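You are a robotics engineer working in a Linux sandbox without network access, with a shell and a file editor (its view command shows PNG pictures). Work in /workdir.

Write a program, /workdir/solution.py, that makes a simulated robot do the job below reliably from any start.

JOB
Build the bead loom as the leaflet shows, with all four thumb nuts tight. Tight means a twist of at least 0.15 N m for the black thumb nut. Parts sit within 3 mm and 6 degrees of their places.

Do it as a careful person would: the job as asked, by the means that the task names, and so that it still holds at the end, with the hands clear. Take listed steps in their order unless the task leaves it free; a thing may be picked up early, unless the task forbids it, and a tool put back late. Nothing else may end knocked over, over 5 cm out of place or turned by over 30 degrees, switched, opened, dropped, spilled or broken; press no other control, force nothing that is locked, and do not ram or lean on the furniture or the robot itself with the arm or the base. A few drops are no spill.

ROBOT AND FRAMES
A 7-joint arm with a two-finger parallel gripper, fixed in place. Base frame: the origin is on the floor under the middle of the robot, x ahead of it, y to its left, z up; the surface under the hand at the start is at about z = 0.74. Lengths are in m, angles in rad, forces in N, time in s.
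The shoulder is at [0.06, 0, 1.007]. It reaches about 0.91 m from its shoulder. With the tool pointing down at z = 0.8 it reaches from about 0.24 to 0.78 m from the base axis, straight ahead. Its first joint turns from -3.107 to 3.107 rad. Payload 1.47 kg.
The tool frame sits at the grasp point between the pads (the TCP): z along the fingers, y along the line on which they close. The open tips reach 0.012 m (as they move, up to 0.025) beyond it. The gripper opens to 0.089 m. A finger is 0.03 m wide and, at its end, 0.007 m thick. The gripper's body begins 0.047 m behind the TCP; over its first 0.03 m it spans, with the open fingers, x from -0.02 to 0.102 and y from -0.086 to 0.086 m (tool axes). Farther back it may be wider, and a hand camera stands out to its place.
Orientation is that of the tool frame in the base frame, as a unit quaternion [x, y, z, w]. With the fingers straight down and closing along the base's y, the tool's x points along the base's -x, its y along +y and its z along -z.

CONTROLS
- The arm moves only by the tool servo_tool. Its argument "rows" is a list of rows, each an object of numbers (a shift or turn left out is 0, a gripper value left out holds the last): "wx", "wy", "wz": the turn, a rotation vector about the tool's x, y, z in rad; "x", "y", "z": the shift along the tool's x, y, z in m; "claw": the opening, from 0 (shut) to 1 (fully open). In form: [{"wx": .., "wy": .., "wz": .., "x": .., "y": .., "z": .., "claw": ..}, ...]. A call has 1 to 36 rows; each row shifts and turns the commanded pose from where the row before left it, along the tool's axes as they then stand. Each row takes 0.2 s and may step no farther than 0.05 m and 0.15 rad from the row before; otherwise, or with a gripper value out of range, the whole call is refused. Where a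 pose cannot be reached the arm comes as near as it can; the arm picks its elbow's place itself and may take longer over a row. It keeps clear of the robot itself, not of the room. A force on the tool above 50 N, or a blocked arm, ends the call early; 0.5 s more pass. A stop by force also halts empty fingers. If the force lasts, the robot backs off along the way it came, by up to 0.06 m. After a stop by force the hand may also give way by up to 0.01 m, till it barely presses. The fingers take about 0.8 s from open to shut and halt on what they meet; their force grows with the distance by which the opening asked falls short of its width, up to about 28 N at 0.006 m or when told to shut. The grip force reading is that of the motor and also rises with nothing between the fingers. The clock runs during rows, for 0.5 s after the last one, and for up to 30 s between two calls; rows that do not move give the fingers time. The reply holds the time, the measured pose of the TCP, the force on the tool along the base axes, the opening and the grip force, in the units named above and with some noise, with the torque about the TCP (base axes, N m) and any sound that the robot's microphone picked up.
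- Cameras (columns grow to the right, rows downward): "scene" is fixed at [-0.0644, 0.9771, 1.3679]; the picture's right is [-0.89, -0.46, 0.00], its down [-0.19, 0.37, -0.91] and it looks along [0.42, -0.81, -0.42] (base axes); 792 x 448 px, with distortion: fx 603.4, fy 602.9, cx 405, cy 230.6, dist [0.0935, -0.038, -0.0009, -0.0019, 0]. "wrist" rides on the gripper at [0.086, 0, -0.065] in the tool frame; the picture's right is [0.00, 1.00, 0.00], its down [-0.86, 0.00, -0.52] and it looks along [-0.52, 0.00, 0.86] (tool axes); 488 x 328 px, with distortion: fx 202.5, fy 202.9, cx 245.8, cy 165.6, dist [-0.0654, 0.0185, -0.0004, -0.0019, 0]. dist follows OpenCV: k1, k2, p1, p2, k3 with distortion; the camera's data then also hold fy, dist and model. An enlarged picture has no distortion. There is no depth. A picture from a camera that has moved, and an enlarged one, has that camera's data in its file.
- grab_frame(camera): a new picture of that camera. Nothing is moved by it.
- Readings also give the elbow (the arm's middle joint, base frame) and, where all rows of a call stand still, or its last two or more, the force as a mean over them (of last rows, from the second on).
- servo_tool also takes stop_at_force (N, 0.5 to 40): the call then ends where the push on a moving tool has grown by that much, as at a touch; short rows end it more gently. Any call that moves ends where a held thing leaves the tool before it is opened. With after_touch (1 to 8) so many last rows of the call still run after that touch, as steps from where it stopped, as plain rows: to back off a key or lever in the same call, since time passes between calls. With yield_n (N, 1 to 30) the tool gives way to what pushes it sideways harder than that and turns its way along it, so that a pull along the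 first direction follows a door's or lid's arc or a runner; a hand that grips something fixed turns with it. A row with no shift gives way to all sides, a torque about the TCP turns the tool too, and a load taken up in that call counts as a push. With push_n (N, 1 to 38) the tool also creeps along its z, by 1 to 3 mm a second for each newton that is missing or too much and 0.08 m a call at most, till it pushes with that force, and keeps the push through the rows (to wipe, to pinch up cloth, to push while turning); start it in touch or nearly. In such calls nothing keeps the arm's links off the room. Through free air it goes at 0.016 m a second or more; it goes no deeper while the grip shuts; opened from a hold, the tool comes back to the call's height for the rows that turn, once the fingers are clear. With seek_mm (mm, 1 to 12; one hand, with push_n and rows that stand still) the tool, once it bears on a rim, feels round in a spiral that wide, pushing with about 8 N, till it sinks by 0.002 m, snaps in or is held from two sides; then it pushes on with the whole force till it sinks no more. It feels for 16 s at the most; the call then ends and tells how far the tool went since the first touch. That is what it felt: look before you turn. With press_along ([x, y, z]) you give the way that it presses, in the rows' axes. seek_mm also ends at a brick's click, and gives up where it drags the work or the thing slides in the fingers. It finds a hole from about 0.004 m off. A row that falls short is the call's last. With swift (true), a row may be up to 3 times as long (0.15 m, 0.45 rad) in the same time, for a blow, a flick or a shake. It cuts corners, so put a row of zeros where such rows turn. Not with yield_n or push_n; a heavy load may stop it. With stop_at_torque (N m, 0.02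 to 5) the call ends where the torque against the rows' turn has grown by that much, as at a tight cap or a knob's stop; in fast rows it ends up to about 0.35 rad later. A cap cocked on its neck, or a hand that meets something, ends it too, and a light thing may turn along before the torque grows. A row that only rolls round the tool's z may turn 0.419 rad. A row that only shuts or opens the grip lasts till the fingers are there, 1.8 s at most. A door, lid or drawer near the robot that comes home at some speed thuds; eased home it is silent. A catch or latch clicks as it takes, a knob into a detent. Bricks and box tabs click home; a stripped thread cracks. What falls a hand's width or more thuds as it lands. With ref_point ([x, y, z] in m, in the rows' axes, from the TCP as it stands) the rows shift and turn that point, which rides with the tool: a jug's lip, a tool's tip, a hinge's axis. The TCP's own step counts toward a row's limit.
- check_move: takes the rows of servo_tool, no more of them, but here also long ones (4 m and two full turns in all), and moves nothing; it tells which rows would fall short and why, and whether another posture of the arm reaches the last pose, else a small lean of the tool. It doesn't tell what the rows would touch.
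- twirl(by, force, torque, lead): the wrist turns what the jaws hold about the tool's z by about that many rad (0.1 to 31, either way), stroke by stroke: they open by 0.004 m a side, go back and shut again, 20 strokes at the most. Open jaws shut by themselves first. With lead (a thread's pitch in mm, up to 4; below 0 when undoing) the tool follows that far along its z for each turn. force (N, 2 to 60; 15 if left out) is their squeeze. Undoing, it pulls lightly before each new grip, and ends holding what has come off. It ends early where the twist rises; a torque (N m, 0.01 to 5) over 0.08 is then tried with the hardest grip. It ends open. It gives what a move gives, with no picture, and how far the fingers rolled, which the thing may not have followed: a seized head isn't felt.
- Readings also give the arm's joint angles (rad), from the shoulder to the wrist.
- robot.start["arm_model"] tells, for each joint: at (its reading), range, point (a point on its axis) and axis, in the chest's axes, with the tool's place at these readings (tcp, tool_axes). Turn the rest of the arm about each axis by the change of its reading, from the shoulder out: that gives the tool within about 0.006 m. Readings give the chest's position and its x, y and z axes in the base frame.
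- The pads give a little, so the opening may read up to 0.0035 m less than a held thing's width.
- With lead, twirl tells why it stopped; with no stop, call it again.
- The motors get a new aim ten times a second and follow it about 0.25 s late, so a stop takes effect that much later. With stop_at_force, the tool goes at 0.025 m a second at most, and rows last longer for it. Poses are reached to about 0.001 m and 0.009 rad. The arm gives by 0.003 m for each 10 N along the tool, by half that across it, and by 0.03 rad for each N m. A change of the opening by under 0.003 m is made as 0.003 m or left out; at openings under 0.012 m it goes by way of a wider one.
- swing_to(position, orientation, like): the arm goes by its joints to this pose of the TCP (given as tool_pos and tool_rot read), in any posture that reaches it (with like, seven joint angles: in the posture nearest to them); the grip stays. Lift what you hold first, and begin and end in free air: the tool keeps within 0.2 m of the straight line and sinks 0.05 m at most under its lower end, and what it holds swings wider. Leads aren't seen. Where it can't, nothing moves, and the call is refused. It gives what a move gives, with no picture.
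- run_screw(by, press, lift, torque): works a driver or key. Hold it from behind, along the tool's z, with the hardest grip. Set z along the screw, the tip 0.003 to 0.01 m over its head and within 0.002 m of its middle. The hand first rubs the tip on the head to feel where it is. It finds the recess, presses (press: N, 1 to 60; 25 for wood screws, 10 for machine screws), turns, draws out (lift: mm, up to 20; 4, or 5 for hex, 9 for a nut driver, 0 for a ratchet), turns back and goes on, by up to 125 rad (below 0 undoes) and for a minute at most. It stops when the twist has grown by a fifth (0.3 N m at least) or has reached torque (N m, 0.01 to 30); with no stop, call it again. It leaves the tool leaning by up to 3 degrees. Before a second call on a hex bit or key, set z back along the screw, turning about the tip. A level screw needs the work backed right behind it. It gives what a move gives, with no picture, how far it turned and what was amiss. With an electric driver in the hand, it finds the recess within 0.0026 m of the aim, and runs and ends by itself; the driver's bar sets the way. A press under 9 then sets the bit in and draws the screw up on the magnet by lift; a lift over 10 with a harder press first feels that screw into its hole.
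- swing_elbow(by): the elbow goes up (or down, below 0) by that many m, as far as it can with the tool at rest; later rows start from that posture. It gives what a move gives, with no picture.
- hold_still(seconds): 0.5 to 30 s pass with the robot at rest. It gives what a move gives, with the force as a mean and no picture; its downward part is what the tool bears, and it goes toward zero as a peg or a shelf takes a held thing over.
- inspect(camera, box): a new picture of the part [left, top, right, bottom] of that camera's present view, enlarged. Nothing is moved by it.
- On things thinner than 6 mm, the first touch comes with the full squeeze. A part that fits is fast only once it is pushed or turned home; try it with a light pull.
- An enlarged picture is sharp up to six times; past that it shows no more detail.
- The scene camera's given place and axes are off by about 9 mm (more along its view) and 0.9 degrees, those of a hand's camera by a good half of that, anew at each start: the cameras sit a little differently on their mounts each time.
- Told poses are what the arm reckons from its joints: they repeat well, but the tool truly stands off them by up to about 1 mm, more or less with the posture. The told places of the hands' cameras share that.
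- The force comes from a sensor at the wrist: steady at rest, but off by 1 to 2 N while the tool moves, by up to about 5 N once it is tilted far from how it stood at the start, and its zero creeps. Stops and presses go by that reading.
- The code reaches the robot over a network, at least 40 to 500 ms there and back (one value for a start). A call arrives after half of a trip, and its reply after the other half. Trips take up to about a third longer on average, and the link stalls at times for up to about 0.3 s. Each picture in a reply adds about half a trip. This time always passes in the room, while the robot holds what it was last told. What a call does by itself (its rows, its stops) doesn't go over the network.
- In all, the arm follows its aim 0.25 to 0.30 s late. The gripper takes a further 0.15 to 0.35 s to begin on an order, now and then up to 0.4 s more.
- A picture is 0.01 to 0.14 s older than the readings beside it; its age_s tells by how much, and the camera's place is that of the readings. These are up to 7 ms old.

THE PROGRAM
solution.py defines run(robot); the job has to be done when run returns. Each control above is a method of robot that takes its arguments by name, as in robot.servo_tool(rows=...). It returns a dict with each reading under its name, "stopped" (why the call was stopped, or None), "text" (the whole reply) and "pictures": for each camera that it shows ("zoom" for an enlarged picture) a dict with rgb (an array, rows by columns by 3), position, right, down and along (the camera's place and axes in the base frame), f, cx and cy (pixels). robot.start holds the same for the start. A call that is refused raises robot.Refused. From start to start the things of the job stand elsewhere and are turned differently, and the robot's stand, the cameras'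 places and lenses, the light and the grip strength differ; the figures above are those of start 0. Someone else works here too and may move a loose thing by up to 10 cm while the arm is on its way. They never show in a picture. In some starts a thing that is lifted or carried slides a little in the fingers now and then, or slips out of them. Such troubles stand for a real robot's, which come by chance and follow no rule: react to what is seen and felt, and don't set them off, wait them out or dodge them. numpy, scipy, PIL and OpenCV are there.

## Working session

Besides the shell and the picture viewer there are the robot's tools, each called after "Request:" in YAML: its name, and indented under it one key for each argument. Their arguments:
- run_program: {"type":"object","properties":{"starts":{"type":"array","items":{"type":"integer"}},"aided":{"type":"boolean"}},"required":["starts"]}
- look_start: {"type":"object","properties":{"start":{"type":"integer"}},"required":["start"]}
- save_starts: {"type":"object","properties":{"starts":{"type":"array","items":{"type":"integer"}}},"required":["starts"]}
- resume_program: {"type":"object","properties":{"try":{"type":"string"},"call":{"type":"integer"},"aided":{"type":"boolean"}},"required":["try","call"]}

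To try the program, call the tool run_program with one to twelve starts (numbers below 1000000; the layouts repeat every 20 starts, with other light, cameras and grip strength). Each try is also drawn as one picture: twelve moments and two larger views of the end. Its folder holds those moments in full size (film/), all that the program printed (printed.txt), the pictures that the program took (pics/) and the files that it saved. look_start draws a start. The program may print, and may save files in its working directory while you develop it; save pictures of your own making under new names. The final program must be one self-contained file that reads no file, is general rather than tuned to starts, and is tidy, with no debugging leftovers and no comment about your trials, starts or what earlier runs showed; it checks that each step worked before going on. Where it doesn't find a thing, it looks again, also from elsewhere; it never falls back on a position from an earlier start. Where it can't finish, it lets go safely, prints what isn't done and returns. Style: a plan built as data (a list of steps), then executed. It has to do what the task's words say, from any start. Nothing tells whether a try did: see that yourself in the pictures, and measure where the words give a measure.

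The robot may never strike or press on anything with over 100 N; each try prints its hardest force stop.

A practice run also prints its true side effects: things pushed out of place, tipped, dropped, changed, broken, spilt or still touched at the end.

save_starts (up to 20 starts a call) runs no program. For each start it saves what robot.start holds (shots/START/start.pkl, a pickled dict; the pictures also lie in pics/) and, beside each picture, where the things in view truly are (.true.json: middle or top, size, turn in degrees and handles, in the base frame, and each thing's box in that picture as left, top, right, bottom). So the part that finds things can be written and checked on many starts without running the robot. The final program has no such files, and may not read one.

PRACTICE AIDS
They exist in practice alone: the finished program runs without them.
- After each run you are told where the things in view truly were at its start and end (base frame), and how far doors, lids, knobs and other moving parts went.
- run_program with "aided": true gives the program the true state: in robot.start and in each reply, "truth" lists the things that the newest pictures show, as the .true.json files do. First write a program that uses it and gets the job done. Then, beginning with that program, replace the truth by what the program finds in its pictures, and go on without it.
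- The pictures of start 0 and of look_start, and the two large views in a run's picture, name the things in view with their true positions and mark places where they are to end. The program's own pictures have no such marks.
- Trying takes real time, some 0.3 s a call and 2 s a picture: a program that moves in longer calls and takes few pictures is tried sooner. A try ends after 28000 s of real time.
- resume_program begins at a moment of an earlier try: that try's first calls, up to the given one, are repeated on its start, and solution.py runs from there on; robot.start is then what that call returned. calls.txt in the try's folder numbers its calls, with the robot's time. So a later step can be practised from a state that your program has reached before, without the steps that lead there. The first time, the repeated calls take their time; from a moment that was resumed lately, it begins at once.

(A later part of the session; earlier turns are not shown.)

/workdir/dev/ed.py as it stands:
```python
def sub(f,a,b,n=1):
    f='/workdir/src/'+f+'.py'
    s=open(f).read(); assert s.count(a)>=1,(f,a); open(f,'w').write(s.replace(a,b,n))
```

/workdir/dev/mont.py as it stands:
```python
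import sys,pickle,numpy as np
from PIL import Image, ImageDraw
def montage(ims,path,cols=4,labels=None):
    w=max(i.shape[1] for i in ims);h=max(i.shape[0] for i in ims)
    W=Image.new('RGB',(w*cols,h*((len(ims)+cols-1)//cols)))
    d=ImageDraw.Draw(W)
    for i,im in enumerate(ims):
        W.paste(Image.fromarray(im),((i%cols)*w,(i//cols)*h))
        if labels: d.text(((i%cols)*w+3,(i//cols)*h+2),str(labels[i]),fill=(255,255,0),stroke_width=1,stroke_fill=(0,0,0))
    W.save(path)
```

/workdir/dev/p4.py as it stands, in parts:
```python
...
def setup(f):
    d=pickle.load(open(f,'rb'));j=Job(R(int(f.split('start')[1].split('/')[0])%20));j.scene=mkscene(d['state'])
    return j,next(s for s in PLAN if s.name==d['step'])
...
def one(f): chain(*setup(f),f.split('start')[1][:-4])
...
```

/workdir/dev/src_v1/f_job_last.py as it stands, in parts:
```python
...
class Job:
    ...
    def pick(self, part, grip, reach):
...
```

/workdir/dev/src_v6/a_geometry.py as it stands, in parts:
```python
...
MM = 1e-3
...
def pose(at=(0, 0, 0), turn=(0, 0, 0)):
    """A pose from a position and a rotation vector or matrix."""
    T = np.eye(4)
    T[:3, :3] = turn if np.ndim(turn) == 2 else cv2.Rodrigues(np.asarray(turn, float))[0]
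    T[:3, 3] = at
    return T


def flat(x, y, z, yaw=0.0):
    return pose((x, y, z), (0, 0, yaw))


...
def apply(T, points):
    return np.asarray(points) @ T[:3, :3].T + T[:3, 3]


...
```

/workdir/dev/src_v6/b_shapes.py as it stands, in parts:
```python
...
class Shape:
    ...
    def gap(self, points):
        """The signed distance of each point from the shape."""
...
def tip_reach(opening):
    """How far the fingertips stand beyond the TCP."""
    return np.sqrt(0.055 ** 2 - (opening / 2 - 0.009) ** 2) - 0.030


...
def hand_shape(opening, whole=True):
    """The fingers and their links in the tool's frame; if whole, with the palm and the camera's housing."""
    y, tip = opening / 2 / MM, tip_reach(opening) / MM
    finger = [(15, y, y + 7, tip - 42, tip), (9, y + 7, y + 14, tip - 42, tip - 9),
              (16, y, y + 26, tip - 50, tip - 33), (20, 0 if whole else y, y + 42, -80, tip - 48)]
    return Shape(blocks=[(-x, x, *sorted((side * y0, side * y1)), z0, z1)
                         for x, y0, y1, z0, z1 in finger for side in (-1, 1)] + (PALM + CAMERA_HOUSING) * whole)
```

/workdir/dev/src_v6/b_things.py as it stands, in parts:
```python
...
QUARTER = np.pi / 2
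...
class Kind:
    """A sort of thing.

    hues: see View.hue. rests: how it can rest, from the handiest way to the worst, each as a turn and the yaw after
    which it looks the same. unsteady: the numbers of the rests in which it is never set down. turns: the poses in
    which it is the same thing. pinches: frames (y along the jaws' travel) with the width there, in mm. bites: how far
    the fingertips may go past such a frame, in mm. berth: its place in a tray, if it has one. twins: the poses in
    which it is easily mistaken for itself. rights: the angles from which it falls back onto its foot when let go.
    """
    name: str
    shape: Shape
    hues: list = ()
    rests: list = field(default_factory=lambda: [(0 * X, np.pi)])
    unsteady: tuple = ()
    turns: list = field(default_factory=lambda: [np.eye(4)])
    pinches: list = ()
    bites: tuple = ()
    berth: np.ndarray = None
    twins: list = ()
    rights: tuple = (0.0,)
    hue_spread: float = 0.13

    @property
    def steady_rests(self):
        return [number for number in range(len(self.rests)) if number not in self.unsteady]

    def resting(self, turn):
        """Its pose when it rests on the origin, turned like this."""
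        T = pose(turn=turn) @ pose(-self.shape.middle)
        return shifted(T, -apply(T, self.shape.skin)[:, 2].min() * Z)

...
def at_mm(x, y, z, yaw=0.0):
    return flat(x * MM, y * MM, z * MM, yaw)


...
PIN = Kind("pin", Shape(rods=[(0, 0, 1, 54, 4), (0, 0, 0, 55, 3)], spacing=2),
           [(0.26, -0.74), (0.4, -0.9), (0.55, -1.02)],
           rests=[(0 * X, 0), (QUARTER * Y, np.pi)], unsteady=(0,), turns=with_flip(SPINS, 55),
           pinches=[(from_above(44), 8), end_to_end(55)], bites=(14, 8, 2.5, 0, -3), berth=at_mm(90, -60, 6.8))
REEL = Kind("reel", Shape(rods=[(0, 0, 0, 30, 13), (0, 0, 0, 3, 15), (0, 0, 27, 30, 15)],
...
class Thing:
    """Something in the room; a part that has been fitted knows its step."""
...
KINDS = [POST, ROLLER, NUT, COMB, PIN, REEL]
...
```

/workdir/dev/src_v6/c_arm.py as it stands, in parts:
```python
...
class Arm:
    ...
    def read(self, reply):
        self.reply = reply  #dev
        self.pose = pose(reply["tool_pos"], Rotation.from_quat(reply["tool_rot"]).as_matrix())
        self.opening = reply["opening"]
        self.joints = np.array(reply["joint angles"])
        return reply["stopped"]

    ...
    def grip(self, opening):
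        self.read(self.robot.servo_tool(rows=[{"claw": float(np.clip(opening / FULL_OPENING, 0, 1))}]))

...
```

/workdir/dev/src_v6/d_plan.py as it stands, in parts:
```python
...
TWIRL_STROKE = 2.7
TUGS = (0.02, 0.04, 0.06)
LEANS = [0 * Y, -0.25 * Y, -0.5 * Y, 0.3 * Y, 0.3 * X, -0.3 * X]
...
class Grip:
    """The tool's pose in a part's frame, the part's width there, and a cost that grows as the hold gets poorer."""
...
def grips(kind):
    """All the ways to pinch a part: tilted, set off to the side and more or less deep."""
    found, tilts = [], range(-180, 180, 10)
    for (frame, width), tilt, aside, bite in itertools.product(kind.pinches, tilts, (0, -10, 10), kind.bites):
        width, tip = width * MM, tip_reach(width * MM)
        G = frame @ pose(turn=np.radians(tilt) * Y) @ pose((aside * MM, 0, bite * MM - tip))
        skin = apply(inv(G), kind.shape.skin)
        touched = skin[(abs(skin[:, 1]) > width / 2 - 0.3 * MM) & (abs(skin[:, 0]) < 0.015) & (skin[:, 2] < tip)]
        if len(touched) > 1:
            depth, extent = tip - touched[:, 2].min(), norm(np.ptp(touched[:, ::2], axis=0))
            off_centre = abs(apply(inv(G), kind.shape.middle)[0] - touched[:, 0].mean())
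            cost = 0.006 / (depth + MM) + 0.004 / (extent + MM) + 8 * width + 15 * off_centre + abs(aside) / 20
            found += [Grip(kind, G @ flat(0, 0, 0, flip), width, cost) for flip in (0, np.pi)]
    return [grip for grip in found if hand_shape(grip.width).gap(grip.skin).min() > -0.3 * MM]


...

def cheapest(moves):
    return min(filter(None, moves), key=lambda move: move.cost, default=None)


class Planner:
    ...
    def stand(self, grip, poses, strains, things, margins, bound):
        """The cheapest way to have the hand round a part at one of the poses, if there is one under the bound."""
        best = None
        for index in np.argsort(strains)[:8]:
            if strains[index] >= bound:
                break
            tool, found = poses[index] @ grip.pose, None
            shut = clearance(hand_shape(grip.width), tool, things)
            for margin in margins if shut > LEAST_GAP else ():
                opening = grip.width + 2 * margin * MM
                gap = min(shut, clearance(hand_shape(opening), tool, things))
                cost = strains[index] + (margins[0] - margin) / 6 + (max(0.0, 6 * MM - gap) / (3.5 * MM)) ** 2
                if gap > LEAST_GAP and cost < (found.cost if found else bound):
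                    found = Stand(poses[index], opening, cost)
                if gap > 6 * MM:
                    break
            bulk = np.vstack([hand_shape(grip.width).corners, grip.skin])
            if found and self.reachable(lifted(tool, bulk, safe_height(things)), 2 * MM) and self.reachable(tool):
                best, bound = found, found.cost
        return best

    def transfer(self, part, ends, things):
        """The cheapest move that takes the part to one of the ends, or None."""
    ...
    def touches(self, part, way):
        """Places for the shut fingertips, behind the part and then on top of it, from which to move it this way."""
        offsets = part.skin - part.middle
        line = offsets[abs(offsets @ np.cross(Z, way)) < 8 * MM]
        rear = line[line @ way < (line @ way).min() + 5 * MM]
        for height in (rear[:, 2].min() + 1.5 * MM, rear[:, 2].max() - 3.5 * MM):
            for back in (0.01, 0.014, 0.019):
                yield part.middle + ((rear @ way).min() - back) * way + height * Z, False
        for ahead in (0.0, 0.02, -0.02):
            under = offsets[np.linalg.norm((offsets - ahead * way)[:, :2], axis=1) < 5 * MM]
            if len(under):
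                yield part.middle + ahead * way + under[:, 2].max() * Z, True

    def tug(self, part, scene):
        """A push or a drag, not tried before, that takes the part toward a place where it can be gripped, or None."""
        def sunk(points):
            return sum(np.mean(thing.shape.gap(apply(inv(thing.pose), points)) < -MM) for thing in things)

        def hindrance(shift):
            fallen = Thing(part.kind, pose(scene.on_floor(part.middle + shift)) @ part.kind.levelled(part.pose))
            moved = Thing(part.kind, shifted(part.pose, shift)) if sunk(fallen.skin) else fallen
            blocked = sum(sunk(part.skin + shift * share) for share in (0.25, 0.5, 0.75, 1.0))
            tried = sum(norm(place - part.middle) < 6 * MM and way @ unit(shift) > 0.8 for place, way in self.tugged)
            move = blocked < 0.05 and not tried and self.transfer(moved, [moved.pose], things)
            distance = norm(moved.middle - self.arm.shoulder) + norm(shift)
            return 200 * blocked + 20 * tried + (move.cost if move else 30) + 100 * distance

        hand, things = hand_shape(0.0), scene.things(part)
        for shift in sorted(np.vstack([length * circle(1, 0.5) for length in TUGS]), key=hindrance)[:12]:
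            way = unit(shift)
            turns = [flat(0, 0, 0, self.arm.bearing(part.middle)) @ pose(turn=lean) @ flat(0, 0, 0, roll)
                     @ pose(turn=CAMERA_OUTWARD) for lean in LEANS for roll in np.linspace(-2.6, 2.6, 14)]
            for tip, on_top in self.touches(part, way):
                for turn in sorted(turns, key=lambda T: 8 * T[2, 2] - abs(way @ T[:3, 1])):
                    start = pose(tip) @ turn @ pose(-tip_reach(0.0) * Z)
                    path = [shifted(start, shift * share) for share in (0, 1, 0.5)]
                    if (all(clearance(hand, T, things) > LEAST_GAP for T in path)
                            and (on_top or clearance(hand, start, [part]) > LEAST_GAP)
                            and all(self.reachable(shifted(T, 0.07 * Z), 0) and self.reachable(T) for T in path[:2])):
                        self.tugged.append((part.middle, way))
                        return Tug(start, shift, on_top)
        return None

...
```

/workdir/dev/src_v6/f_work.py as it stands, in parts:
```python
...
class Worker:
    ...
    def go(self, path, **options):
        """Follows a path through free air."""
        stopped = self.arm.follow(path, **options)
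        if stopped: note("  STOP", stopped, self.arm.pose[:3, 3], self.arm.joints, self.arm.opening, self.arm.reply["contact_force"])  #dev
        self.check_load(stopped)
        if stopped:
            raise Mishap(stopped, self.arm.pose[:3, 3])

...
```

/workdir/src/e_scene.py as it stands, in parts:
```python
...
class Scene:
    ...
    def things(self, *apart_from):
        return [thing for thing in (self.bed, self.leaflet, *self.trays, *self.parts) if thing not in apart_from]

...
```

```bash
cd /workdir && ls dev; cat dev/hooks.py; cat dev/x_slips2.py; ls runs/020_start123/*.pkl | tr '\n' ' '; grep -nE "^[0-9]+ 12(0|1|2)[0-9]\." runs/020_start123/calls.txt | head -20
```

```text
base.py
coarse.py
d1.py
d10.py
d11.py
d12.py
d13.py
d2.py
d3.py
d4.py
d5.py
d6.py
d7.py
d8.py
d9.py
dr.py
dropfound.pkl
dropref.pkl
e1.py
e2.py
e3.py
ed.py
fake.py
he6.pkl
he6b.pkl
hooks.py
hs.py
k1.py
k2.py
lg.py
lib.py
lint.py
m1.py
m2.py
m3.pkl
m3.py
m4.py
m5.py
m6.py
m7.py
m8.py
mem.py
mj.py
mm.py
mont.py
p1.py
p1b.py
p2.py
p3.py
p4.py
ref.pkl
s1.py
s2.py
s3.py
src_v1
src_v2
src_v3
src_v4
src_v5
src_v6
sum.py
sv.py
t1.py
top.py
v1.py
v2.py
v3.py
v4.py
v5.py
v6.py
vis0.py
x_drops.py
x_slips.py
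x_slips2.py
x_smoke.py
x_subset.py


# dev hooks
import time as _time
np.set_printoptions(precision=2, suppress=True, linewidth=200)
_LOG = open("log.txt", "w")
_IMS = []
def note(*a):
    print(*[np.round(x, 3) if isinstance(x, (float, np.floating)) else x for x in a], file=_LOG, flush=True)
def _overlay(v, bodies, others=()):
    im = v.rgb.copy()
    for b in bodies:
        P, n = v.outline(b.shape, b.pose); P = P[v.shows(P, [o for o in others if o is not b])]
        im[v.pixels(P)] = (0, 255, 255)
    return im
def show(tag, views, bodies, others=()):
    for v in views:
        _IMS.append(0)
        cv2.imwrite(f"v{len(_IMS):03d}_{tag}.jpg", _overlay(v, bodies, others)[..., ::-1], [cv2.IMWRITE_JPEG_QUALITY, 92])
import pickle as _pickle
def _state(s): return dict(mount=s.mount, cast=s.cast, bed=s.bed.pose, leaflet=s.leaflet.pose, trays=[t.pose for t in s.trays],
                           parts=[(p.kind.name, p.pose, p.step.name if p.step else None) for p in s.parts])
_choose = Job.choose
def _choose2(self, step):
    _pickle.dump(dict(state=_state(self.scene), step=step.name), open("s%05d.pkl" % self.arm.reply["time_s"], "wb"))
    return _choose(self, step)
Job.choose = _choose2
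_note = note
def note(*a): _note("%03d" % len(_IMS) if not str(a[0]).startswith("==") else a[0], *(a if not str(a[0]).startswith("==") else a[1:]))
# practice harness: opens the hand on the way, as a slip would, and skips three nuts
_P = {"post": 0.0, "roller": 0.0, "thumb nut": 0.0, "comb": 0.8, "pin": 0.6, "reel": 0.2}
_NUTS = 4
_go = Worker.go
def _go2(self, path, **options):
    if self.load and options.get("step") == 0.024 and getattr(self, "_slip", False):
        self._slip = False
        cut = int(np.clip(self._rng.uniform(-0.1, 0.9), 0, 1) * len(path))
        if cut: _go(self, path[:cut], **options)
        self.arm.follow(path[cut:cut + 2] + [(path[cut:cut + 2] or [self.arm.aim])[-1]] * 3, step=0.024, opening=self.width + 5 * MM)
        note("  DROP", cut, len(path))
        self.check_load("left the tool")
    return _go(self, path, **options)
Worker.go = _go2
def _build(self):
    self._rng = rng = np.random.default_rng(int(self.robot.start["pictures"]["scene"]["rgb"].sum()) % 100000)
    self.survey()
    nuts = rng.permutation(PLAN[6:10])[:_NUTS]
    for step in PLAN:
        if step.kind is NUT and step not in nuts: continue
        self._slip = rng.random() < _P[step.kind.name]
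        try: self.carry_out(step)
        except Unfinished as e:
            note("UNFINISHED", e); print("UNFINISHED", e)
            if "be found" in str(e): return
            with contextlib.suppress(Mishap): self.free_hand()
    note("== review", self.arm.reply["time_s"])
Job.build = _build
TRIES = 10

def _tighten(self, step):
    self.load = None; self.tight.add(step); return True
Job.tighten = _tighten
_seated = Job.seated
Job.seated = lambda self, part, views: part.kind is NUT or _seated(self, part, views)
runs/020_start123/s00079.pkl runs/020_start123/s00110.pkl runs/020_start123/s00164.pkl runs/020_start123/s00208.pkl runs/020_start123/s00251.pkl runs/020_start123/s00289.pkl runs/020_start123/s00326.pkl runs/020_start123/s00517.pkl runs/020_start123/s00716.pkl runs/020_start123/s00899.pkl runs/020_start123/s01092.pkl runs/020_start123/s01131.pkl runs/020_start123/s01173.pkl runs/020_start123/s01206.pkl runs/020_start123/s01243.pkl runs/020_start123/s01276.pkl runs/020_start123/s01306.pkl runs/020_start123/s01345.pkl runs/020_start123/s01382.pkl runs/020_start123/s01425.pkl runs/020_start123/s01452.pkl runs/020_start123/s01495.pkl runs/020_start123/s01536.pkl runs/020_start123/s01562.pkl runs/020_start123/s01590.pkl runs/020_start123/s01619.pkl runs/020_start123/s01646.pkl runs/020_start123/s01675.pkl runs/020_start123/s01702.pkl runs/020_start123/s01729.pkl runs/020_start123/s01756.pkl runs/020_start123/s01783.pkl runs/020_start123/s01810.pkl 299:299 1200.0 s servo_tool
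300:300 1201.3 s servo_tool
301:301 1203.1 s servo_tool
302:302 1203.2 s inspect
303:303 1206.3 s servo_tool
304:304 1206.4 s inspect
305:305 1212.0 s servo_tool
306:306 1212.1 s inspect
307:307 1213.3 s servo_tool
308:308 1216.1 s servo_tool
309:309 1217.6 s servo_tool
310:310 1219.8 s servo_tool
311:311 1221.5 s servo_tool
312:312 1222.8 s servo_tool
313:313 1225.9 s servo_tool
314:314 1226.0 s inspect
315:315 1228.9 s servo_tool
316:316 1229.0 s inspect
```

```bash
cd /workdir && cat dev/d8.py; sed -n 1,137p src/b_shapes.py
```

```text
exec(open('/workdir/dev/dr.py').read())
from multiprocessing import Pool
REF=pickle.load(open('/workdir/dev/dropref.pkl','rb'))
ONLY=sys.argv[1:] 
def one(fs):
    extra=[];R={}
    for f in fs:
        d=load(f);sc=d['scene'];kind=KN[d['kind']];sc.parts+=extra
        if d['id'] not in REF: continue
        t0=time.time();th=Thing(kind,REF[d['id']]);extra.append(th)
        if ONLY and d['id'] not in ONLY and kind.name[:4] not in ONLY: continue
        area=sc.area(.008,.1);area=area[np.linalg.norm((area-d['near'])[:,:2],axis=1)<.22]
        S=sc.suspects(kind,d['views'],area);t1=time.time()
        U=[]
        for s,p in S:
            if all(norm((p.middle-q.middle)[:2])>.02 for _,q in U): U.append((s,p))
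        rank=next((i for i,(s,p) in enumerate(U) if norm((p.middle-th.middle)[:2])<.025),-1)
        s,p=sc.identify(U[rank][1],d['close']) if rank>=0 else (0,th);t2=time.time()
        fl=max((u for i,u in enumerate(U) if i!=rank),key=lambda u:u[0])
        if fl[0]>.3:
            v=nearest_views(d['views'],fl[1].middle,1)[0];u=v.project(fl[1].middle).astype(int)
            im=np.pad(overlay(v,[fl[1]],2),((120,120),(120,120),(0,0)))[2*u[1]:2*u[1]+240,2*u[0]:2*u[0]+240];cv2.imwrite('/tmp/false_%s_%s_%.2f.png'%(d['id'],kind.name[:4],fl[0]),im[...,::-1])
        m=misfit(p,th.pose);R[d['id']]=p.pose
        sc.parts.append(th);fake=Thing(kind,shifted(th.pose,np.array([.05,0,0])));fs_,_=sc.identify(fake,d['close'])
        print(d['id'],kind.name[:5],'rank',rank,'s1 %.2f'%U[rank][0],'false %.2f'%max(s for i,(s,_) in enumerate(U) if i!=rank),'| s2 %.2f false %.2f'%(s,fs_),'vs ref %.1f %.1f %.0f'%(m[0]/MM,m[1]/MM,np.degrees(m[2])),'vs truth',np.round((p.middle-d['truth']['centre'])/MM,1),'%.0fs %.0fs'%(t1-t0,t2-t1),flush=True)
    return R
groups={}
for f in DROPS: groups.setdefault(os.path.dirname(f),[]).append(f)
with Pool(2) as p: RR=p.map(one,list(groups.values()),1)
if not ONLY: pickle.dump({k:v for R in RR for k,v in R.items()},open('/workdir/dev/dropfound.pkl','wb'))


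# ---------------------------------------------------------------- shapes

def spaced(low, high, spacing):
    count = max(2, round((high - low) / spacing))
    return low + (np.arange(count) + 0.5) * (high - low) / count


def circle(radius, spacing):
    """Evenly spread directions round the z axis."""
    angles = spaced(0, 2 * np.pi, min(spacing / radius, 0.5))
    return np.c_[np.cos(angles), np.sin(angles), 0 * angles]


class Shape:
    """A union of solids in a thing's own frame, with its edges and skin. Given in mm, kept in m.

    blocks: (x0, x1, y0, y1, z0, z1); rods: (x, y, z0, z1, radius);
    coils: blocks that are wire wound round y and have no clear edges; holes: (x, y, z, radius) and
    slots: (x0, x1, y0, y1, z), which are mouths in level faces.
    """

    def __init__(self, blocks=(), rods=(), coils=(), holes=(), slots=(), spacing=2.5):
        self.blocks = np.reshape([*blocks, *coils], (-1, 3, 2)) * MM
        self.sharp, self.coils = np.split(self.blocks, [len(blocks)])
        self.rods = np.reshape(rods, (-1, 5)) * MM
        self.holes = np.reshape(holes, (-1, 4)) * MM
        self.slots = np.reshape(slots, (-1, 5)) * MM
        self.spacing = spacing * MM

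    def gap(self, points):
        """The signed distance of each point from the shape."""
        columns = np.ascontiguousarray(points.T)[:, None]
        low, high = self.blocks.T[..., None]
        x, y, z0, z1, radius = self.rods.T[..., None]
        beyond = np.maximum(low - columns, columns - high)
        past = np.array([np.hypot(columns[0] - x, columns[1] - y) - radius,
                         np.maximum(z0 - columns[2], columns[2] - z1)])
        gaps = [np.sqrt((np.maximum(d, 0) ** 2).sum(0)) + np.minimum(d.max(0), 0) for d in (beyond, past)]
        return np.vstack(gaps).min(0)

    def hides(self, points, eye, margin=-0.15 * MM):
        """Which points have this shape, grown by margin, between them and the eye."""
        rays = eye - points
        rays[abs(rays) < 1e-9] = 1e-9
        hidden = np.zeros(len(points), bool)
        for low, high in self.blocks.transpose(0, 2, 1):
            a, b = (low - margin - points) / rays, (high + margin - points) / rays
            hidden |= np.minimum(np.maximum(a, b).min(1), 1) > np.maximum(np.minimum(a, b).max(1), 0)
        for x, y, z0, z1, radius in self.rods:
            offsets = points[:, :2] - (x, y)
            square, along = (rays[:, :2] ** 2).sum(1), (offsets * rays[:, :2]).sum(1)
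            chord = np.sqrt(np.maximum(along ** 2 - square * ((offsets ** 2).sum(1) - (radius + margin) ** 2), 0))
            a, b = (z0 - margin - points[:, 2]) / rays[:, 2], (z1 + margin - points[:, 2]) / rays[:, 2]
            enter = np.maximum((-along - chord) / square, np.minimum(a, b))
            leave = np.minimum((-along + chord) / square, np.maximum(a, b))
            hidden |= np.minimum(leave, 1) > np.maximum(enter, 0)
        return hidden

    def box_edges(self, box, axes):
        for axis in axes:
            others = [i for i in range(3) if i != axis]
            for corner in set(itertools.product(*box[others])):
                steps = spaced(*box[axis], self.spacing)
                points = np.zeros((len(steps), 3))
                points[:, axis], points[:, others] = steps, corner
                yield points, *(np.tile(np.eye(3)[i], (len(steps), 1)) for i in (axis, *others))

    def ring_edge(self, x, y, z, radius):
        out = circle(radius, self.spacing)
        return (x, y, z) + radius * out, np.cross(Z, out), out, np.tile(Z, (len(out), 1))

    @cached_property
    def edges(self):
        """Points on the outer creases and on the mouths, with their tangents."""
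        creases = [edge for box in self.sharp for edge in self.box_edges(box, range(3))]
        creases += [self.ring_edge(x, y, z, radius) for x, y, *ends, radius in self.rods for z in ends]
        points, tangents, a, b = map(np.vstack, zip(*creases))
        filled = sum(self.gap(points + 0.1 * MM * (i * a + j * b)) < 0 for i in (-1, 1) for j in (-1, 1))
        mouths = [self.ring_edge(*hole) for hole in self.holes]
        for *outline, z in self.slots:
            mouths += self.box_edges(np.reshape([*outline, z, z], (3, 2)), range(2))
        return (np.vstack([points[filled == 1], *(mouth[0] for mouth in mouths)]),
                np.vstack([tangents[filled == 1], *(mouth[1] for mouth in mouths)]))

    def outline(self, eye):
        """The edges and the rods' flanks that are seen from the eye."""
        points, tangents = [self.edges[0]], [self.edges[1]]
        for x, y, z0, z1, radius in self.rods:
            bearing = np.arctan2(eye[1] - y, eye[0] - x)
            half = np.arccos(min(1, radius / np.hypot(eye[0] - x, eye[1] - y)))
            heights = spaced(z0, z1, min(self.spacing, 2.5 * MM))[:, None]
            for angle in (bearing - half, bearing + half):
                points.append((x + radius * np.cos(angle), y + radius * np.sin(angle), 0) + heights * Z)
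                tangents.append(np.tile(Z, (len(heights), 1)))
        points, tangents = np.vstack(points), np.vstack(tangents)
        seen = ~self.hides(points, eye)
        return points[seen], tangents[seen]

    @cached_property
    def skin(self):
        """Points spread over the surface."""
        faces = []
        for box in self.blocks:
            steps = [np.linspace(*ends, len(spaced(*ends, 1.5 * self.spacing)) + 1) for ends in box]
            faces.append(np.stack(np.meshgrid(*steps), -1).reshape(-1, 3))
        for x, y, z0, z1, radius in self.rods:
            for r in np.arange(radius, 0, -1.5 * self.spacing):
                for z in np.linspace(z0, z1, len(spaced(z0, z1, 1.5 * self.spacing)) + 1):
                    faces.append((x, y, z) + r * circle(r, 1.5 * self.spacing))
        points = np.vstack(faces)
        return points[self.gap(points) > -1e-6]

    @cached_property
    def corners(self):
        return np.array([corner for box in self.blocks for corner in itertools.product(*box)])

    @cached_property
    def middle(self):
        return (self.skin.min(0) + self.skin.max(0)) / 2

    @cached_property
    def radius(self):
        return np.linalg.norm(self.skin - self.middle, axis=1).max()

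    @cached_property
    def core(self):
        """A few points inside the first solid."""
        x, y, z0, z1, radius = self.rods[0] if len(self.rods) else np.zeros(5)
        box = self.blocks[0] if len(self.blocks) else [(x - radius, x + radius), (y - radius, y + radius), (z0, z1)]
        return np.array(list(itertools.product(*(np.linspace(*ends, 5)[1:-1] for ends in box))))


def tip_reach(opening):
    """How far the fingertips stand beyond the TCP."""
    return np.sqrt(0.055 ** 2 - (opening / 2 - 0.009) ** 2) - 0.030
```

```bash
cd /workdir && cat dev/dr.py dev/p4.py; sed -n 1,60p dev/lib.py; grep -n -A28 "^def scan" src/b_vision.py; grep -n -A45 "^def fit" src/b_vision.py
```

```text
import os
os.environ.setdefault('SRC','a_geometry b_shapes b_vision b_things c_arm d_plan e_scene')
exec(open('/workdir/dev/lib.py').read())
def note(*a): pass
DROPS=sorted(glob.glob('/workdir/runs/015_*/drop*.pkl'))
KN={k.name:k for k in KINDS}
def mkview(d):
    R=d['told'][:3,:3]
    v=View(dict(right=R[:,0],down=R[:,1],along=R[:,2],position=d['told'][:3,3],f=d['f'],cx=d['middle'][0],cy=d['middle'][1],rgb=d['rgb']))
    v.camera=d['camera'];v.screens=[Thing(Kind('hand',hand_shape(o,False)),T) for T,o in d['screens']]
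    return v
def mkscene(s):
    sc=Scene();sc.mount=s['mount'];sc.cast=s.get('cast',0.);sc.bed=Thing(BED,s['bed']);sc.leaflet=Thing(LEAFLET,s['leaflet'])
    sc.trays=[Thing(k,T) for k,T in zip(TRAYS,s['trays'])]
    SN={st.name:st for st in PLAN}
    sc.parts=[Thing(KN[k],T,SN.get(st)) for k,T,st in s['parts']]
    return sc
def load(f):
    d=pickle.load(open(f,'rb'));d['views']=[mkview(v) for v in d['views']];d['close']=[mkview(v) for v in d['close']];d['scene']=mkscene(d['state']);d['id']=f.split('start')[1][:2]+'.'+f[-6:-4]
    return d
# planner chains from saved states: python dev/p4.py runs/DIR/sNNNNN.pkl ...
import os
os.environ['SRC']='a_geometry b_shapes b_vision b_things c_arm d_plan e_scene f_work g_job'
exec(open('/workdir/dev/dr.py').read())
def show(*a): pass
from multiprocessing import Pool
class R:
    class Refused(Exception): pass
    def __init__(s,k): s.start=pickle.load(open(f'/workdir/shots/{k}/start.pkl','rb'))
def setup(f):
    d=pickle.load(open(f,'rb'));j=Job(R(int(f.split('start')[1].split('/')[0])%20));j.scene=mkscene(d['state'])
    return j,next(s for s in PLAN if s.name==d['step'])
def chain(j,step,name):
    sc=j.scene;t=time.time();out=[]
    for n in range(8):
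        part,m,final=j.choose(step)
        r=part.kind.rest_of(part.pose)
        if m is None:
            e=j.planner.tug(part,sc)
            if not e: out.append('r%d NONE'%r);break
            out.append('%s %s %s'%('drag' if e.on_top else 'push',np.round(sc.frame()[:3,:3].T@e.shift/MM)[:2],np.round(j.arm.polar(e.start)[3:],1)));part.pose=shifted(part.pose,e.shift);continue
        a,b=(np.degrees(np.arccos(-(T@m.grip.pose)[2,2])) for T in (m.pick.pose,m.place.pose))
        out.append('%s r%d w%.0f %.1f/%.1f/%.1f %.0f>%.0f'%(part.kind.name[:3],r,m.grip.width/MM,m.grip.cost,m.pick.cost,m.place.cost,a,b))
        if final: break
        part.pose=m.place.pose if part.kind.rest_of(m.place.pose) or part.kind not in (NUT,REEL) else pose(m.place.pose[:3,3])@part.kind.resting(0*X)
    else: out.append('LOOP')
    print(name,step.name,' | '.join(out),'%.0fs'%(time.time()-t),flush=True)
def one(f): chain(*setup(f),f.split('start')[1][:-4])
if __name__=='__main__' and 'p4' in sys.argv[0]:
    with Pool(2) as p: p.map(one,sys.argv[1:],1)
import sys,pickle,glob,time,os
sys.path.insert(0,'/workdir/dev')
from mont import montage
for _f in os.environ.get('SRC','a_geometry b_shapes b_vision b_things c_arm d_plan').split(): exec(compile(open(f'/workdir/src/{_f}.py').read(),_f,'exec'))
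np.set_printoptions(precision=3,suppress=True,linewidth=170)
def overlay(v,bodies,sc=1,others=()):
    im=cv2.resize(v.rgb,None,fx=sc,fy=sc,interpolation=cv2.INTER_CUBIC)
    for b in bodies:
        P,n=v.outline(b.shape,b.pose);P=P[v.shows(P,[o for o in others if o is not b])]
        for u in v.project(P):
            x,y=np.round((u+.5)*sc-.5).astype(int); im[y,x]=(0,255,255)
            if sc>1: im[y:y+2,x:x+2]=(0,255,255)
    return im
def truth_body(t):
    n=t['name'];x,y,z=t['centre'];a=np.radians(t['yaw']);f=t['foot_top_z'][0]
    if n=='warp roller': return Thing(ROLLER,flat(x,y,.7555,a+np.pi/2)@pose(turn=(0,np.pi/2,0)))
    s={'loom bed':BED,'loom post':POST,'red warp comb':COMB,'reel pin':PIN,'red thread reel':REEL,'white thread reel':REEL,'black thumb nut':NUT}[n]
    return Thing(s,flat(x,y,f,a))
SETS=sorted(glob.glob('/workdir/runs/00[89]*/log.pkl'))
def undist(pic):
    K=np.array([[pic['f'],0,pic['cx']],[0,pic['fy'],pic['cy']],[0,0,1]]); K2=K.copy(); K2[1,1]=pic['f']
    return dict(pic,rgb=cv2.undistort(pic['rgb'],K,np.array(pic['dist']),None,K2))
242:def scan(clues, stances, spot, step):
243-    """The likeness and the pose of the best of the stances within six steps of the spot."""
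244-    shifts, best = grid(6 * step, step), (0.0, shifted(stances[0], spot))
245-    for stance in stances:
246-        scores = likeness(clues, shifted(stance, spot), shifts)
247-        if scores.max() > best[0]:
248-            best = scores.max(), shifted(stance, spot + shifts[scores.argmax()])
249-    return best
250-
251-
252-def settle(clues, T):
253-    """The likeness and the pose of the best fit round T, found by random moves that grow smaller."""
254-    moves = np.random.default_rng(0).normal(size=(7, 300, 6)) * (2 * MM, 2 * MM, 3 * MM, 0.1, 0.1, 0.06)
255-    for tries in moves * np.linspace(1.3, 0.25, 7)[:, None, None]:
256-        move = tries[np.argsort(-likeness(clues, T, tries[:, :3], tries[:, 3:]))[:6]].mean(0)
257-        middle = apply(T, clues[0].kind.shape.middle)
258-        T = pose(middle + move[:3], move[3:]) @ pose(-middle) @ T
259-    return likeness(clues, T)[0], T
121:def fit(shape, T, views, spread, others=(), reaches=(10, 6, 4, 3, 2), pivot=None, calibrate=False):
122-    """Draws the pose T onto the edges in the views; returns it and the share of its edges that were found.
123-
124-    spread: how far T may be off along and about the axes of the pivot (by default upright, at the shape's middle).
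125-    With calibrate, the camera's place on its mount is fitted too, and the views are corrected.
126-    """
127-    spread = np.r_[spread, [8 * MM] * 3 + [0.015] * 3 if calibrate else [1e-9] * 6]
128-    pivot = pose(apply(T, shape.middle)) if pivot is None else pivot
129-    axes, moved, share = pivot[:3, :3], np.zeros(12), 0.0
130-    for reach in reaches:
131-        rows, offsets = [np.zeros((0, 12))], [np.zeros(0)]
132-        for view in views:
133-            points, normals, found = view.match(shape, T, reach, others)
134-            pull, camera = view.gradients(points, normals), view.camera[:3, :3]
135-            rows.append(np.hstack([pull @ axes, np.cross(points - pivot[:3, 3], pull) @ axes,
136-                                   -pull @ camera, -np.cross(points - view.eye, pull) @ camera]))
137-            offsets.append(found)
138-        rows, offsets = np.vstack(rows), np.concatenate(offsets)
139-        found = ~np.isnan(offsets)
140-        if found.sum() < 12:
141-            return T, 0.0
142-        leeway = np.maximum(1.0, 0.4 * MM * np.linalg.norm(rows[found, :3], axis=1))
143-        rows, offsets, step = rows[found] * spread, offsets[found], np.zeros(12)
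144-        for scale in np.array([4, 2, 1.4, 1, 1]) * max(0.6, reach / 4):
145-            weighted = rows.T * min(1, 40 / len(rows)) ** 0.5 / (1 + ((offsets - rows @ step) / scale) ** 2)
146-            step = np.linalg.solve(weighted @ rows + np.eye(12), weighted @ offsets - moved)
147-        share = np.sum(abs(offsets - rows @ step) < leeway) / len(found)
148-        moved += step
149-        step *= spread
150-        T = pivot @ pose(step[:3], step[3:6]) @ inv(pivot) @ T
151-        if calibrate:
152-            for view in views:
153-                view.camera = view.camera @ pose(step[6:9], step[9:])
154-    return T, share
155-
156-
157-def refit(kind, T, views, spread, others, twins, bias=0.0):
158-    """The best fit of a part or of one of these twins, which must be better by the bias, and its share of edges."""
159-    def merit(found):
160-        return found[1] + np.mean([view.ripple(kind.shape, found[0]) for view in views]) / 2
161-
162-    own, *rivals = (fit(kind.shape, T @ twin, views, spread, others, (8, 5, 3, 2)) for twin in [np.eye(4), *twins])
163-    return max([own] + [rival for rival in rivals if merit(rival) > merit(own) + bias], key=merit)
164-
165-
166-def best_fit(shape, guesses, views, spread, others=(), pivot=None, enough=0.8):
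```

```bash
cd /workdir && cat > dev/p5.py <<'E'
# pin in the gap / against walls: is there a grip?
exec(open('/workdir/dev/p4.py').read())
def case(a):
    f,ti,x,y,yaw=a
    j,step=setup(f);sc=j.scene
    sc.parts=[p for p in sc.parts if p.kind is not PIN or p.step]
    part=Thing(PIN,sc.trays[ti].pose@at_mm(x,y,5,np.radians(90+yaw))@PIN.resting(QUARTER*Y));sc.parts.append(part)
    t=time.time();m=j.planner.transfer(part,[part.pose],sc.things(part))
    if not m: return '-(%.0fs)'%(time.time()-t)
    return 'w%.0f %.1f/%.1f %.0f°'%(m.grip.width/MM,m.grip.cost,m.pick.cost,np.degrees(np.arccos(-(m.pick.pose@m.grip.pose)[2,2])))
if __name__=='__main__':
  with Pool(2) as p:
    for f in sys.argv[1:]:
        for ti in (0,1):
            for yaw,xs in ((0,(109,110,111,113,116,119,122,125,127,128.5)),(5,(111.5,119,126)),(10,(114,119,123.5)),(20,(118.7,))):
                print(f[9:17],ti,'yaw',yaw,' | '.join('%s: %s'%(x,r) for x,r in zip(xs,p.map(case,[(f,ti,x,20,yaw) for x in xs],1))),flush=True)
E
python - <<'E'
exec(open('dev/ed.py').read())
sub('d_plan','''    found, tilts = [], range(-180, 180, 10)
    for (frame, width), tilt, aside, bite in itertools.product(kind.pinches, tilts, (0, -10, 10), kind.bites):''','''    found, tilts = {}, range(-180, 180, 10)
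    for (frame, width), tilt, aside, bite in itertools.product(kind.pinches, tilts, kind.asides, kind.bites):''')
sub('d_plan','''            found += [Grip(kind, G @ flat(0, 0, 0, flip), width, cost) for flip in (0, np.pi)]
    return [grip for grip in found if hand_shape(grip.width).gap(grip.skin).min() > -0.3 * MM]''','''            for T in (G, G @ flat(0, 0, 0, np.pi)):
                alike = min(tuple(np.round(turn @ T, 5).flat) for turn in kind.turns)
                found.setdefault(alike, Grip(kind, T, width, cost))
    return [grip for grip in found.values() if hand_shape(grip.width).gap(grip.skin).min() > -0.3 * MM]''')
sub('b_things','''    bites: tuple = ()
''','''    bites: tuple = ()
    asides: tuple = (0, -10, 10)
''')
sub('b_things','''    which it is the same thing. pinches: frames (y along the jaws' travel) with the width there, in mm. bites: how far
    the fingertips may go past such a frame, in mm. berth: its place in a tray, if it has one. twins: the poses in
    which it is easily mistaken for itself. rights: the angles from which it falls back onto its foot when let go.
''','''    which it is the same thing. pinches: frames (y along the jaws' travel) with the width there, in mm. bites and
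    asides: how far the fingertips may go past such a frame and off to its side, in mm. berth: its place in a tray, if
    it has one. twins: the poses in which it is easily mistaken for itself. rights: the angles from which it falls
    back onto its foot when let go.
''')
sub('b_things','''bites=(14, 8, 2.5, 0, -3), berth=at_mm(90, -60, 6.8))''','''bites=(14, 8, 2.5, 1, 0, -3),
           asides=(0, -10, 10, -14.5, 14.5), berth=at_mm(90, -60, 6.8))''')
E
export OMP_NUM_THREADS=1 OPENBLAS_NUM_THREADS=1; python - <<'E'
exec(open('/workdir/dev/lib.py').read())
for k in KINDS:
    t=time.time();print(k.name,len(grips(k)),'%.1fs'%(time.time()-t))
E
time python dev/p5.py runs/020_start123/s01206.pkl
```

```text
post 4272 1.5s
roller 238 0.1s
thumb nut 761 0.5s
comb 2090 1.3s
pin 1059 1.0s
reel 499 0.5s
start123 0 yaw 0 109: -(1s) | 110: -(1s) | 111: -(0s) | 113: w55 3.1/3.7 30° | 116: w55 3.5/3.9 30° | 119: w55 3.8/4.9 35° | 122: w55 3.8/6.5 40° | 125: w55 3.8/9.4 50° | 127: -(0s) | 128.5: -(0s)
start123 0 yaw 5 111.5: -(0s) | 119: w55 3.8/6.5 40° | 126: -(0s)
start123 0 yaw 10 114: -(0s) | 119: -(0s) | 123.5: -(0s)
start123 0 yaw 20 118.7: -(0s)
start123 1 yaw 0 109: -(0s) | 110: w55 3.8/3.3 20° | 111: w55 3.2/3.5 25° | 113: w55 3.8/3.3 25° | 116: w55 3.5/3.8 30° | 119: w55 3.8/4.8 35° | 122: w55 3.8/6.3 40° | 125: -(0s) | 127: -(0s) | 128.5: -(0s)
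start123 1 yaw 5 111.5: -(0s) | 119: w55 3.8/6.1 40° | 126: -(0s)
start123 1 yaw 10 114: -(0s) | 119: -(0s) | 123.5: -(0s)
start123 1 yaw 20 118.7: -(0s)
real	0m3.364s
user	0m5.650s
sys	0m0.207s
```

```bash
cd /workdir && export OMP_NUM_THREADS=1 OPENBLAS_NUM_THREADS=1; python - <<'E'
exec(open('dev/ed.py').read())
sub('b_things','''bites=(14, 8, 2.5, 1, 0, -3),''','''bites=(14, 8, 2.5, 1, 0, -1, -3),''')
E
ls runs/020_start126/*.pkl | tail -4 | head -1; python dev/p5.py runs/020_start123/s01206.pkl $(ls runs/020_start126/*.pkl | tail -4 | head -1) $(ls runs/020_start136/*.pkl | tail -4 | head -1)
```

```text
runs/020_start126/s01193.pkl
start123 0 yaw 0 109: -(1s) | 110: -(1s) | 111: -(0s) | 113: w55 3.1/3.7 30° | 116: w55 4.3/3.3 30° | 119: w55 3.6/4.2 30° | 122: w55 3.6/5.4 35° | 125: w55 3.6/7.9 45° | 127: -(0s) | 128.5: -(0s)
start123 0 yaw 5 111.5: -(0s) | 119: w55 4.3/5.4 35° | 126: -(0s)
start123 0 yaw 10 114: -(0s) | 119: -(0s) | 123.5: -(0s)
start123 0 yaw 20 118.7: -(0s)
start123 1 yaw 0 109: -(0s) | 110: w55 4.3/2.9 20° | 111: w55 4.3/2.8 20° | 113: w55 3.8/3.3 25° | 116: w55 3.6/3.5 25° | 119: w55 3.6/4.2 30° | 122: w55 3.6/5.3 35° | 125: w55 3.6/7.7 45° | 127: -(0s) | 128.5: -(0s)
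start123 1 yaw 5 111.5: -(0s) | 119: w55 4.3/5.2 35° | 126: -(0s)
start123 1 yaw 10 114: -(0s) | 119: -(0s) | 123.5: -(0s)
start123 1 yaw 20 118.7: -(0s)
start126 0 yaw 0 109: -(0s) | 110: w55 4.3/2.9 20° | 111: w55 4.3/2.8 20° | 113: w55 4.9/2.7 25° | 116: w55 3.6/3.5 25° | 119: w55 3.6/4.2 30° | 122: w55 3.6/5.4 35° | 125: -(0s) | 127: -(0s) | 128.5: -(0s)
start126 0 yaw 5 111.5: -(0s) | 119: -(0s) | 126: -(0s)
start126 0 yaw 10 114: -(0s) | 119: -(0s) | 123.5: -(0s)
start126 0 yaw 20 118.7: -(0s)
start126 1 yaw 0 109: -(0s) | 110: w55 4.3/3.0 20° | 111: w55 4.3/2.8 20° | 113: w55 3.8/3.4 25° | 116: w55 3.6/3.6 25° | 119: -(1s) | 122: -(0s) | 125: -(0s) | 127: -(0s) | 128.5: -(0s)
start126 1 yaw 5 111.5: -(0s) | 119: -(0s) | 126: -(0s)
start126 1 yaw 10 114: -(0s) | 119: -(0s) | 123.5: -(0s)
start126 1 yaw 20 118.7: -(0s)
start136 0 yaw 0 109: -(0s) | 110: -(0s) | 111: -(0s) | 113: -(0s) | 116: -(1s) | 119: w55 3.6/4.3 30° | 122: w55 4.3/3.3 30° | 125: w55 3.5/3.3 30° | 127: w55 3.8/3.3 25° | 128.5: w55 4.3/3.3 20°
start136 0 yaw 5 111.5: -(0s) | 119: -(1s) | 126: -(0s)
start136 0 yaw 10 114: -(0s) | 119: -(0s) | 123.5: -(0s)
start136 0 yaw 20 118.7: -(0s)
start136 1 yaw 0 109: -(0s) | 110: w55 4.3/2.9 20° | 111: w55 4.3/2.8 20° | 113: w55 3.1/3.6 30° | 116: w55 3.6/3.4 25° | 119: w55 3.6/4.1 30° | 122: w55 3.6/5.2 35° | 125: w55 3.6/7.3 45° | 127: -(0s) | 128.5: -(0s)
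start136 1 yaw 5 111.5: -(0s) | 119: w55 4.3/5.0 35° | 126: -(0s)
start136 1 yaw 10 114: -(0s) | 119: -(0s) | 123.5: -(0s)
start136 1 yaw 20 118.7: -(0s)
```

```bash
cd /workdir && export OMP_NUM_THREADS=1 OPENBLAS_NUM_THREADS=1; python - <<'E'
exec(open('dev/ed.py').read())
sub('b_things','''asides=(0, -10, 10, -14.5, 14.5)''','''asides=(0, -10, 10, -14, 14, -16, 16)''')
sub('d_plan','''np.argsort(strains)[:8]''','''np.argsort(strains)[:12]''')
E
sed -i 's/(0,(109,110,111,113,116,119,122,125,127,128.5)),(5,(111.5,119,126)),(10,(114,119,123.5)),(20,(118.7,))/(0,(109,111,116,122,125,127,128.5)),(1.5,(109.7,127.8)),(5,(111.5,119,126))/' dev/p5.py; python dev/p5.py runs/020_start123/s01206.pkl $(ls runs/020_start126/*.pkl | tail -4 | head -1) $(ls runs/020_start136/*.pkl | tail -4 | head -1)
```

```text
start123 0 yaw 0 109: -(2s) | 111: w55 2.9/3.9 30° | 116: w55 4.2/3.3 30° | 122: w55 3.6/5.4 35° | 125: w55 3.6/7.9 45° | 127: -(0s) | 128.5: -(0s)
start123 0 yaw 1.5 109.7: -(0s) | 127.8: -(0s)
start123 0 yaw 5 111.5: -(0s) | 119: w55 4.0/5.4 35° | 126: -(0s)
start123 1 yaw 0 109: w55 5.5/2.6 20° | 111: w55 4.0/2.8 20° | 116: w55 3.6/3.5 25° | 122: w55 3.6/5.3 35° | 125: w55 3.6/7.7 45° | 127: -(0s) | 128.5: -(0s)
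start123 1 yaw 1.5 109.7: w55 5.5/2.7 20° | 127.8: -(0s)
start123 1 yaw 5 111.5: -(0s) | 119: w55 4.0/5.2 35° | 126: -(0s)
start126 0 yaw 0 109: w55 5.5/2.6 20° | 111: w55 4.0/2.8 20° | 116: w55 3.6/3.5 25° | 122: w55 3.6/5.4 35° | 125: -(0s) | 127: -(0s) | 128.5: -(0s)
start126 0 yaw 1.5 109.7: w55 5.5/2.7 20° | 127.8: -(0s)
start126 0 yaw 5 111.5: -(0s) | 119: -(1s) | 126: -(0s)
start126 1 yaw 0 109: w55 5.5/2.6 20° | 111: w55 4.0/2.8 20° | 116: w55 3.6/3.6 25° | 122: -(0s) | 125: -(0s) | 127: -(0s) | 128.5: -(0s)
start126 1 yaw 1.5 109.7: w55 5.5/2.7 20° | 127.8: -(0s)
start126 1 yaw 5 111.5: -(0s) | 119: -(1s) | 126: -(0s)
start136 0 yaw 0 109: -(0s) | 111: -(1s) | 116: -(1s) | 122: w55 4.2/3.3 30° | 125: w55 3.9/3.0 30° | 127: w55 3.3/3.4 30° | 128.5: w55 3.8/3.2 25°
start136 0 yaw 1.5 109.7: -(0s) | 127.8: w55 3.8/3.7 25°
start136 0 yaw 5 111.5: -(0s) | 119: -(1s) | 126: w55 8.1/4.0 25°
start136 1 yaw 0 109: w55 5.5/2.5 20° | 111: w55 4.0/2.8 20° | 116: w55 3.6/3.4 25° | 122: w55 3.6/5.2 35° | 125: w55 3.6/7.3 45° | 127: -(0s) | 128.5: -(0s)
start136 1 yaw 1.5 109.7: w55 5.5/2.7 20° | 127.8: -(0s)
start136 1 yaw 5 111.5: -(0s) | 119: w55 4.0/5.0 35° | 126: -(0s)
```

```bash
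cd /workdir && export OMP_NUM_THREADS=1 OPENBLAS_NUM_THREADS=1; python - <<'E'
exec(open('dev/ed.py').read())
sub('d_plan','''TUGS = (0.02, 0.04, 0.06)''','''TUGS = (0.009, 0.02, 0.04, 0.06)''')
sub('d_plan','''        for ahead in (0.0, 0.02, -0.02):''','''        for ahead in (0.0, 0.004, 0.02, -0.02):''')
sub('d_plan','''                    start = pose(tip) @ turn @ pose(-tip_reach(0.0) * Z)
''','''                    start = pose(tip - toe(turn)) @ turn
''')
sub('d_plan','''def cheapest(moves):''','''def toe(T):
    """The middle of the shut fingertips' lowest face, edge or corner, with the tool at T."""
    corners = apply(T, hand_shape(0.0).corners)
    return corners[corners[:, 2] < corners[:, 2].min() + MM].mean(0)


def cheapest(moves):''')
E
cat > dev/p6.py <<'E'
# pin in the gap: tugs
exec(open('/workdir/dev/p4.py').read())
def case(a):
    f,ti,x,y,yaw=a
    j,step=setup(f);sc=j.scene
    sc.parts=[p for p in sc.parts if p.kind is not PIN or p.step]
    part=Thing(PIN,sc.trays[ti].pose@at_mm(x,y,5,np.radians(90+yaw))@PIN.resting(QUARTER*Y));sc.parts.append(part)
    t=time.time();m=j.planner.transfer(part,[part.pose],sc.things(part))
    if m: return 'grip'
    out=[]
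    for i in range(2):
        e=j.planner.tug(part,sc)
        if not e: out.append('NONE');break
        out.append('%s %s lean %.0f'%('drag' if e.on_top else 'push',np.round(sc.trays[ti].pose[:3,:3].T@e.shift/MM)[:2],np.degrees(np.arccos(-e.start[2,2]))))
    return ', '.join(out)+' %.0fs'%(time.time()-t)
if __name__=='__main__':
  with Pool(2) as p:
    for f in sys.argv[1:]:
        for ti in (0,1):
            C=[(109,0),(128.5,0),(114,10),(118.7,20)]
            for c,r in zip(C,p.map(case,[(f,ti,x,20,yaw) for x,yaw in C],1)): print(f[9:17],ti,c,r,flush=True)
E
time python dev/p6.py runs/020_start123/s01206.pkl runs/020_start126/s01193.pkl $(ls runs/020_start136/*.pkl | tail -4 | head -1)
```

```text
start123 0 (109, 0) drag [  1. -20.] lean 29, drag [6. 7.] lean 29 7s
start123 0 (128.5, 0) drag [-14.  14.] lean 29, push [-9. -2.] lean 29 10s
start123 0 (114, 10) drag [2. 9.] lean 29, push [ 1. -9.] lean 29 4s
start123 0 (118.7, 20) push [ 1. -9.] lean 29, push [2. 9.] lean 29 1s
start123 1 (109, 0) grip
start123 1 (128.5, 0) push [-9.  0.] lean 14, push [-5.  8.] lean 14 17s
start123 1 (114, 10) drag [3. 8.] lean 14, drag [ 3. -9.] lean 14 8s
start123 1 (118.7, 20) drag [-1.  9.] lean 14, drag [-1. -9.] lean 14 5s
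start126 0 (109, 0) grip
start126 0 (128.5, 0) push [-9. -2.] lean 14, drag [ -7. -19.] lean 17 19s
start126 0 (114, 10) push [ 1. -9.] lean 17, drag [ 8. -4.] lean 0 10s
start126 0 (118.7, 20) push [ 1. -9.] lean 14, push [1. 9.] lean 17 3s
start126 1 (109, 0) grip
start126 1 (128.5, 0) push [-8.  5.] lean 14, push [-8. -4.] lean 14 22s
start126 1 (114, 10) drag [ 3. -9.] lean 17, drag [4. 8.] lean 14 10s
start126 1 (118.7, 20) push [-0.  9.] lean 17, drag [-2. -9.] lean 0 3s
start136 0 (109, 0) drag [ 7. -6.] lean 17, push [-1. -9.] lean 17 20s
start136 0 (128.5, 0) grip
start136 0 (114, 10) drag [9. 2.] lean 17, push [-1. -9.] lean 17 9s
start136 0 (118.7, 20) push [-1. -9.] lean 17, push [-1.  9.] lean 17 4s
start136 1 (109, 0) grip
start136 1 (128.5, 0) push [-9. -0.] lean 14, push [-5.  7.] lean 14 24s
start136 1 (114, 10) drag [3. 8.] lean 14, drag [ 3. -8.] lean 17 9s
start136 1 (118.7, 20) drag [-1.  9.] lean 17, push [-1. -9.] lean 17 4s
real	1m55.131s
user	3m9.990s
sys	0m0.269s
```

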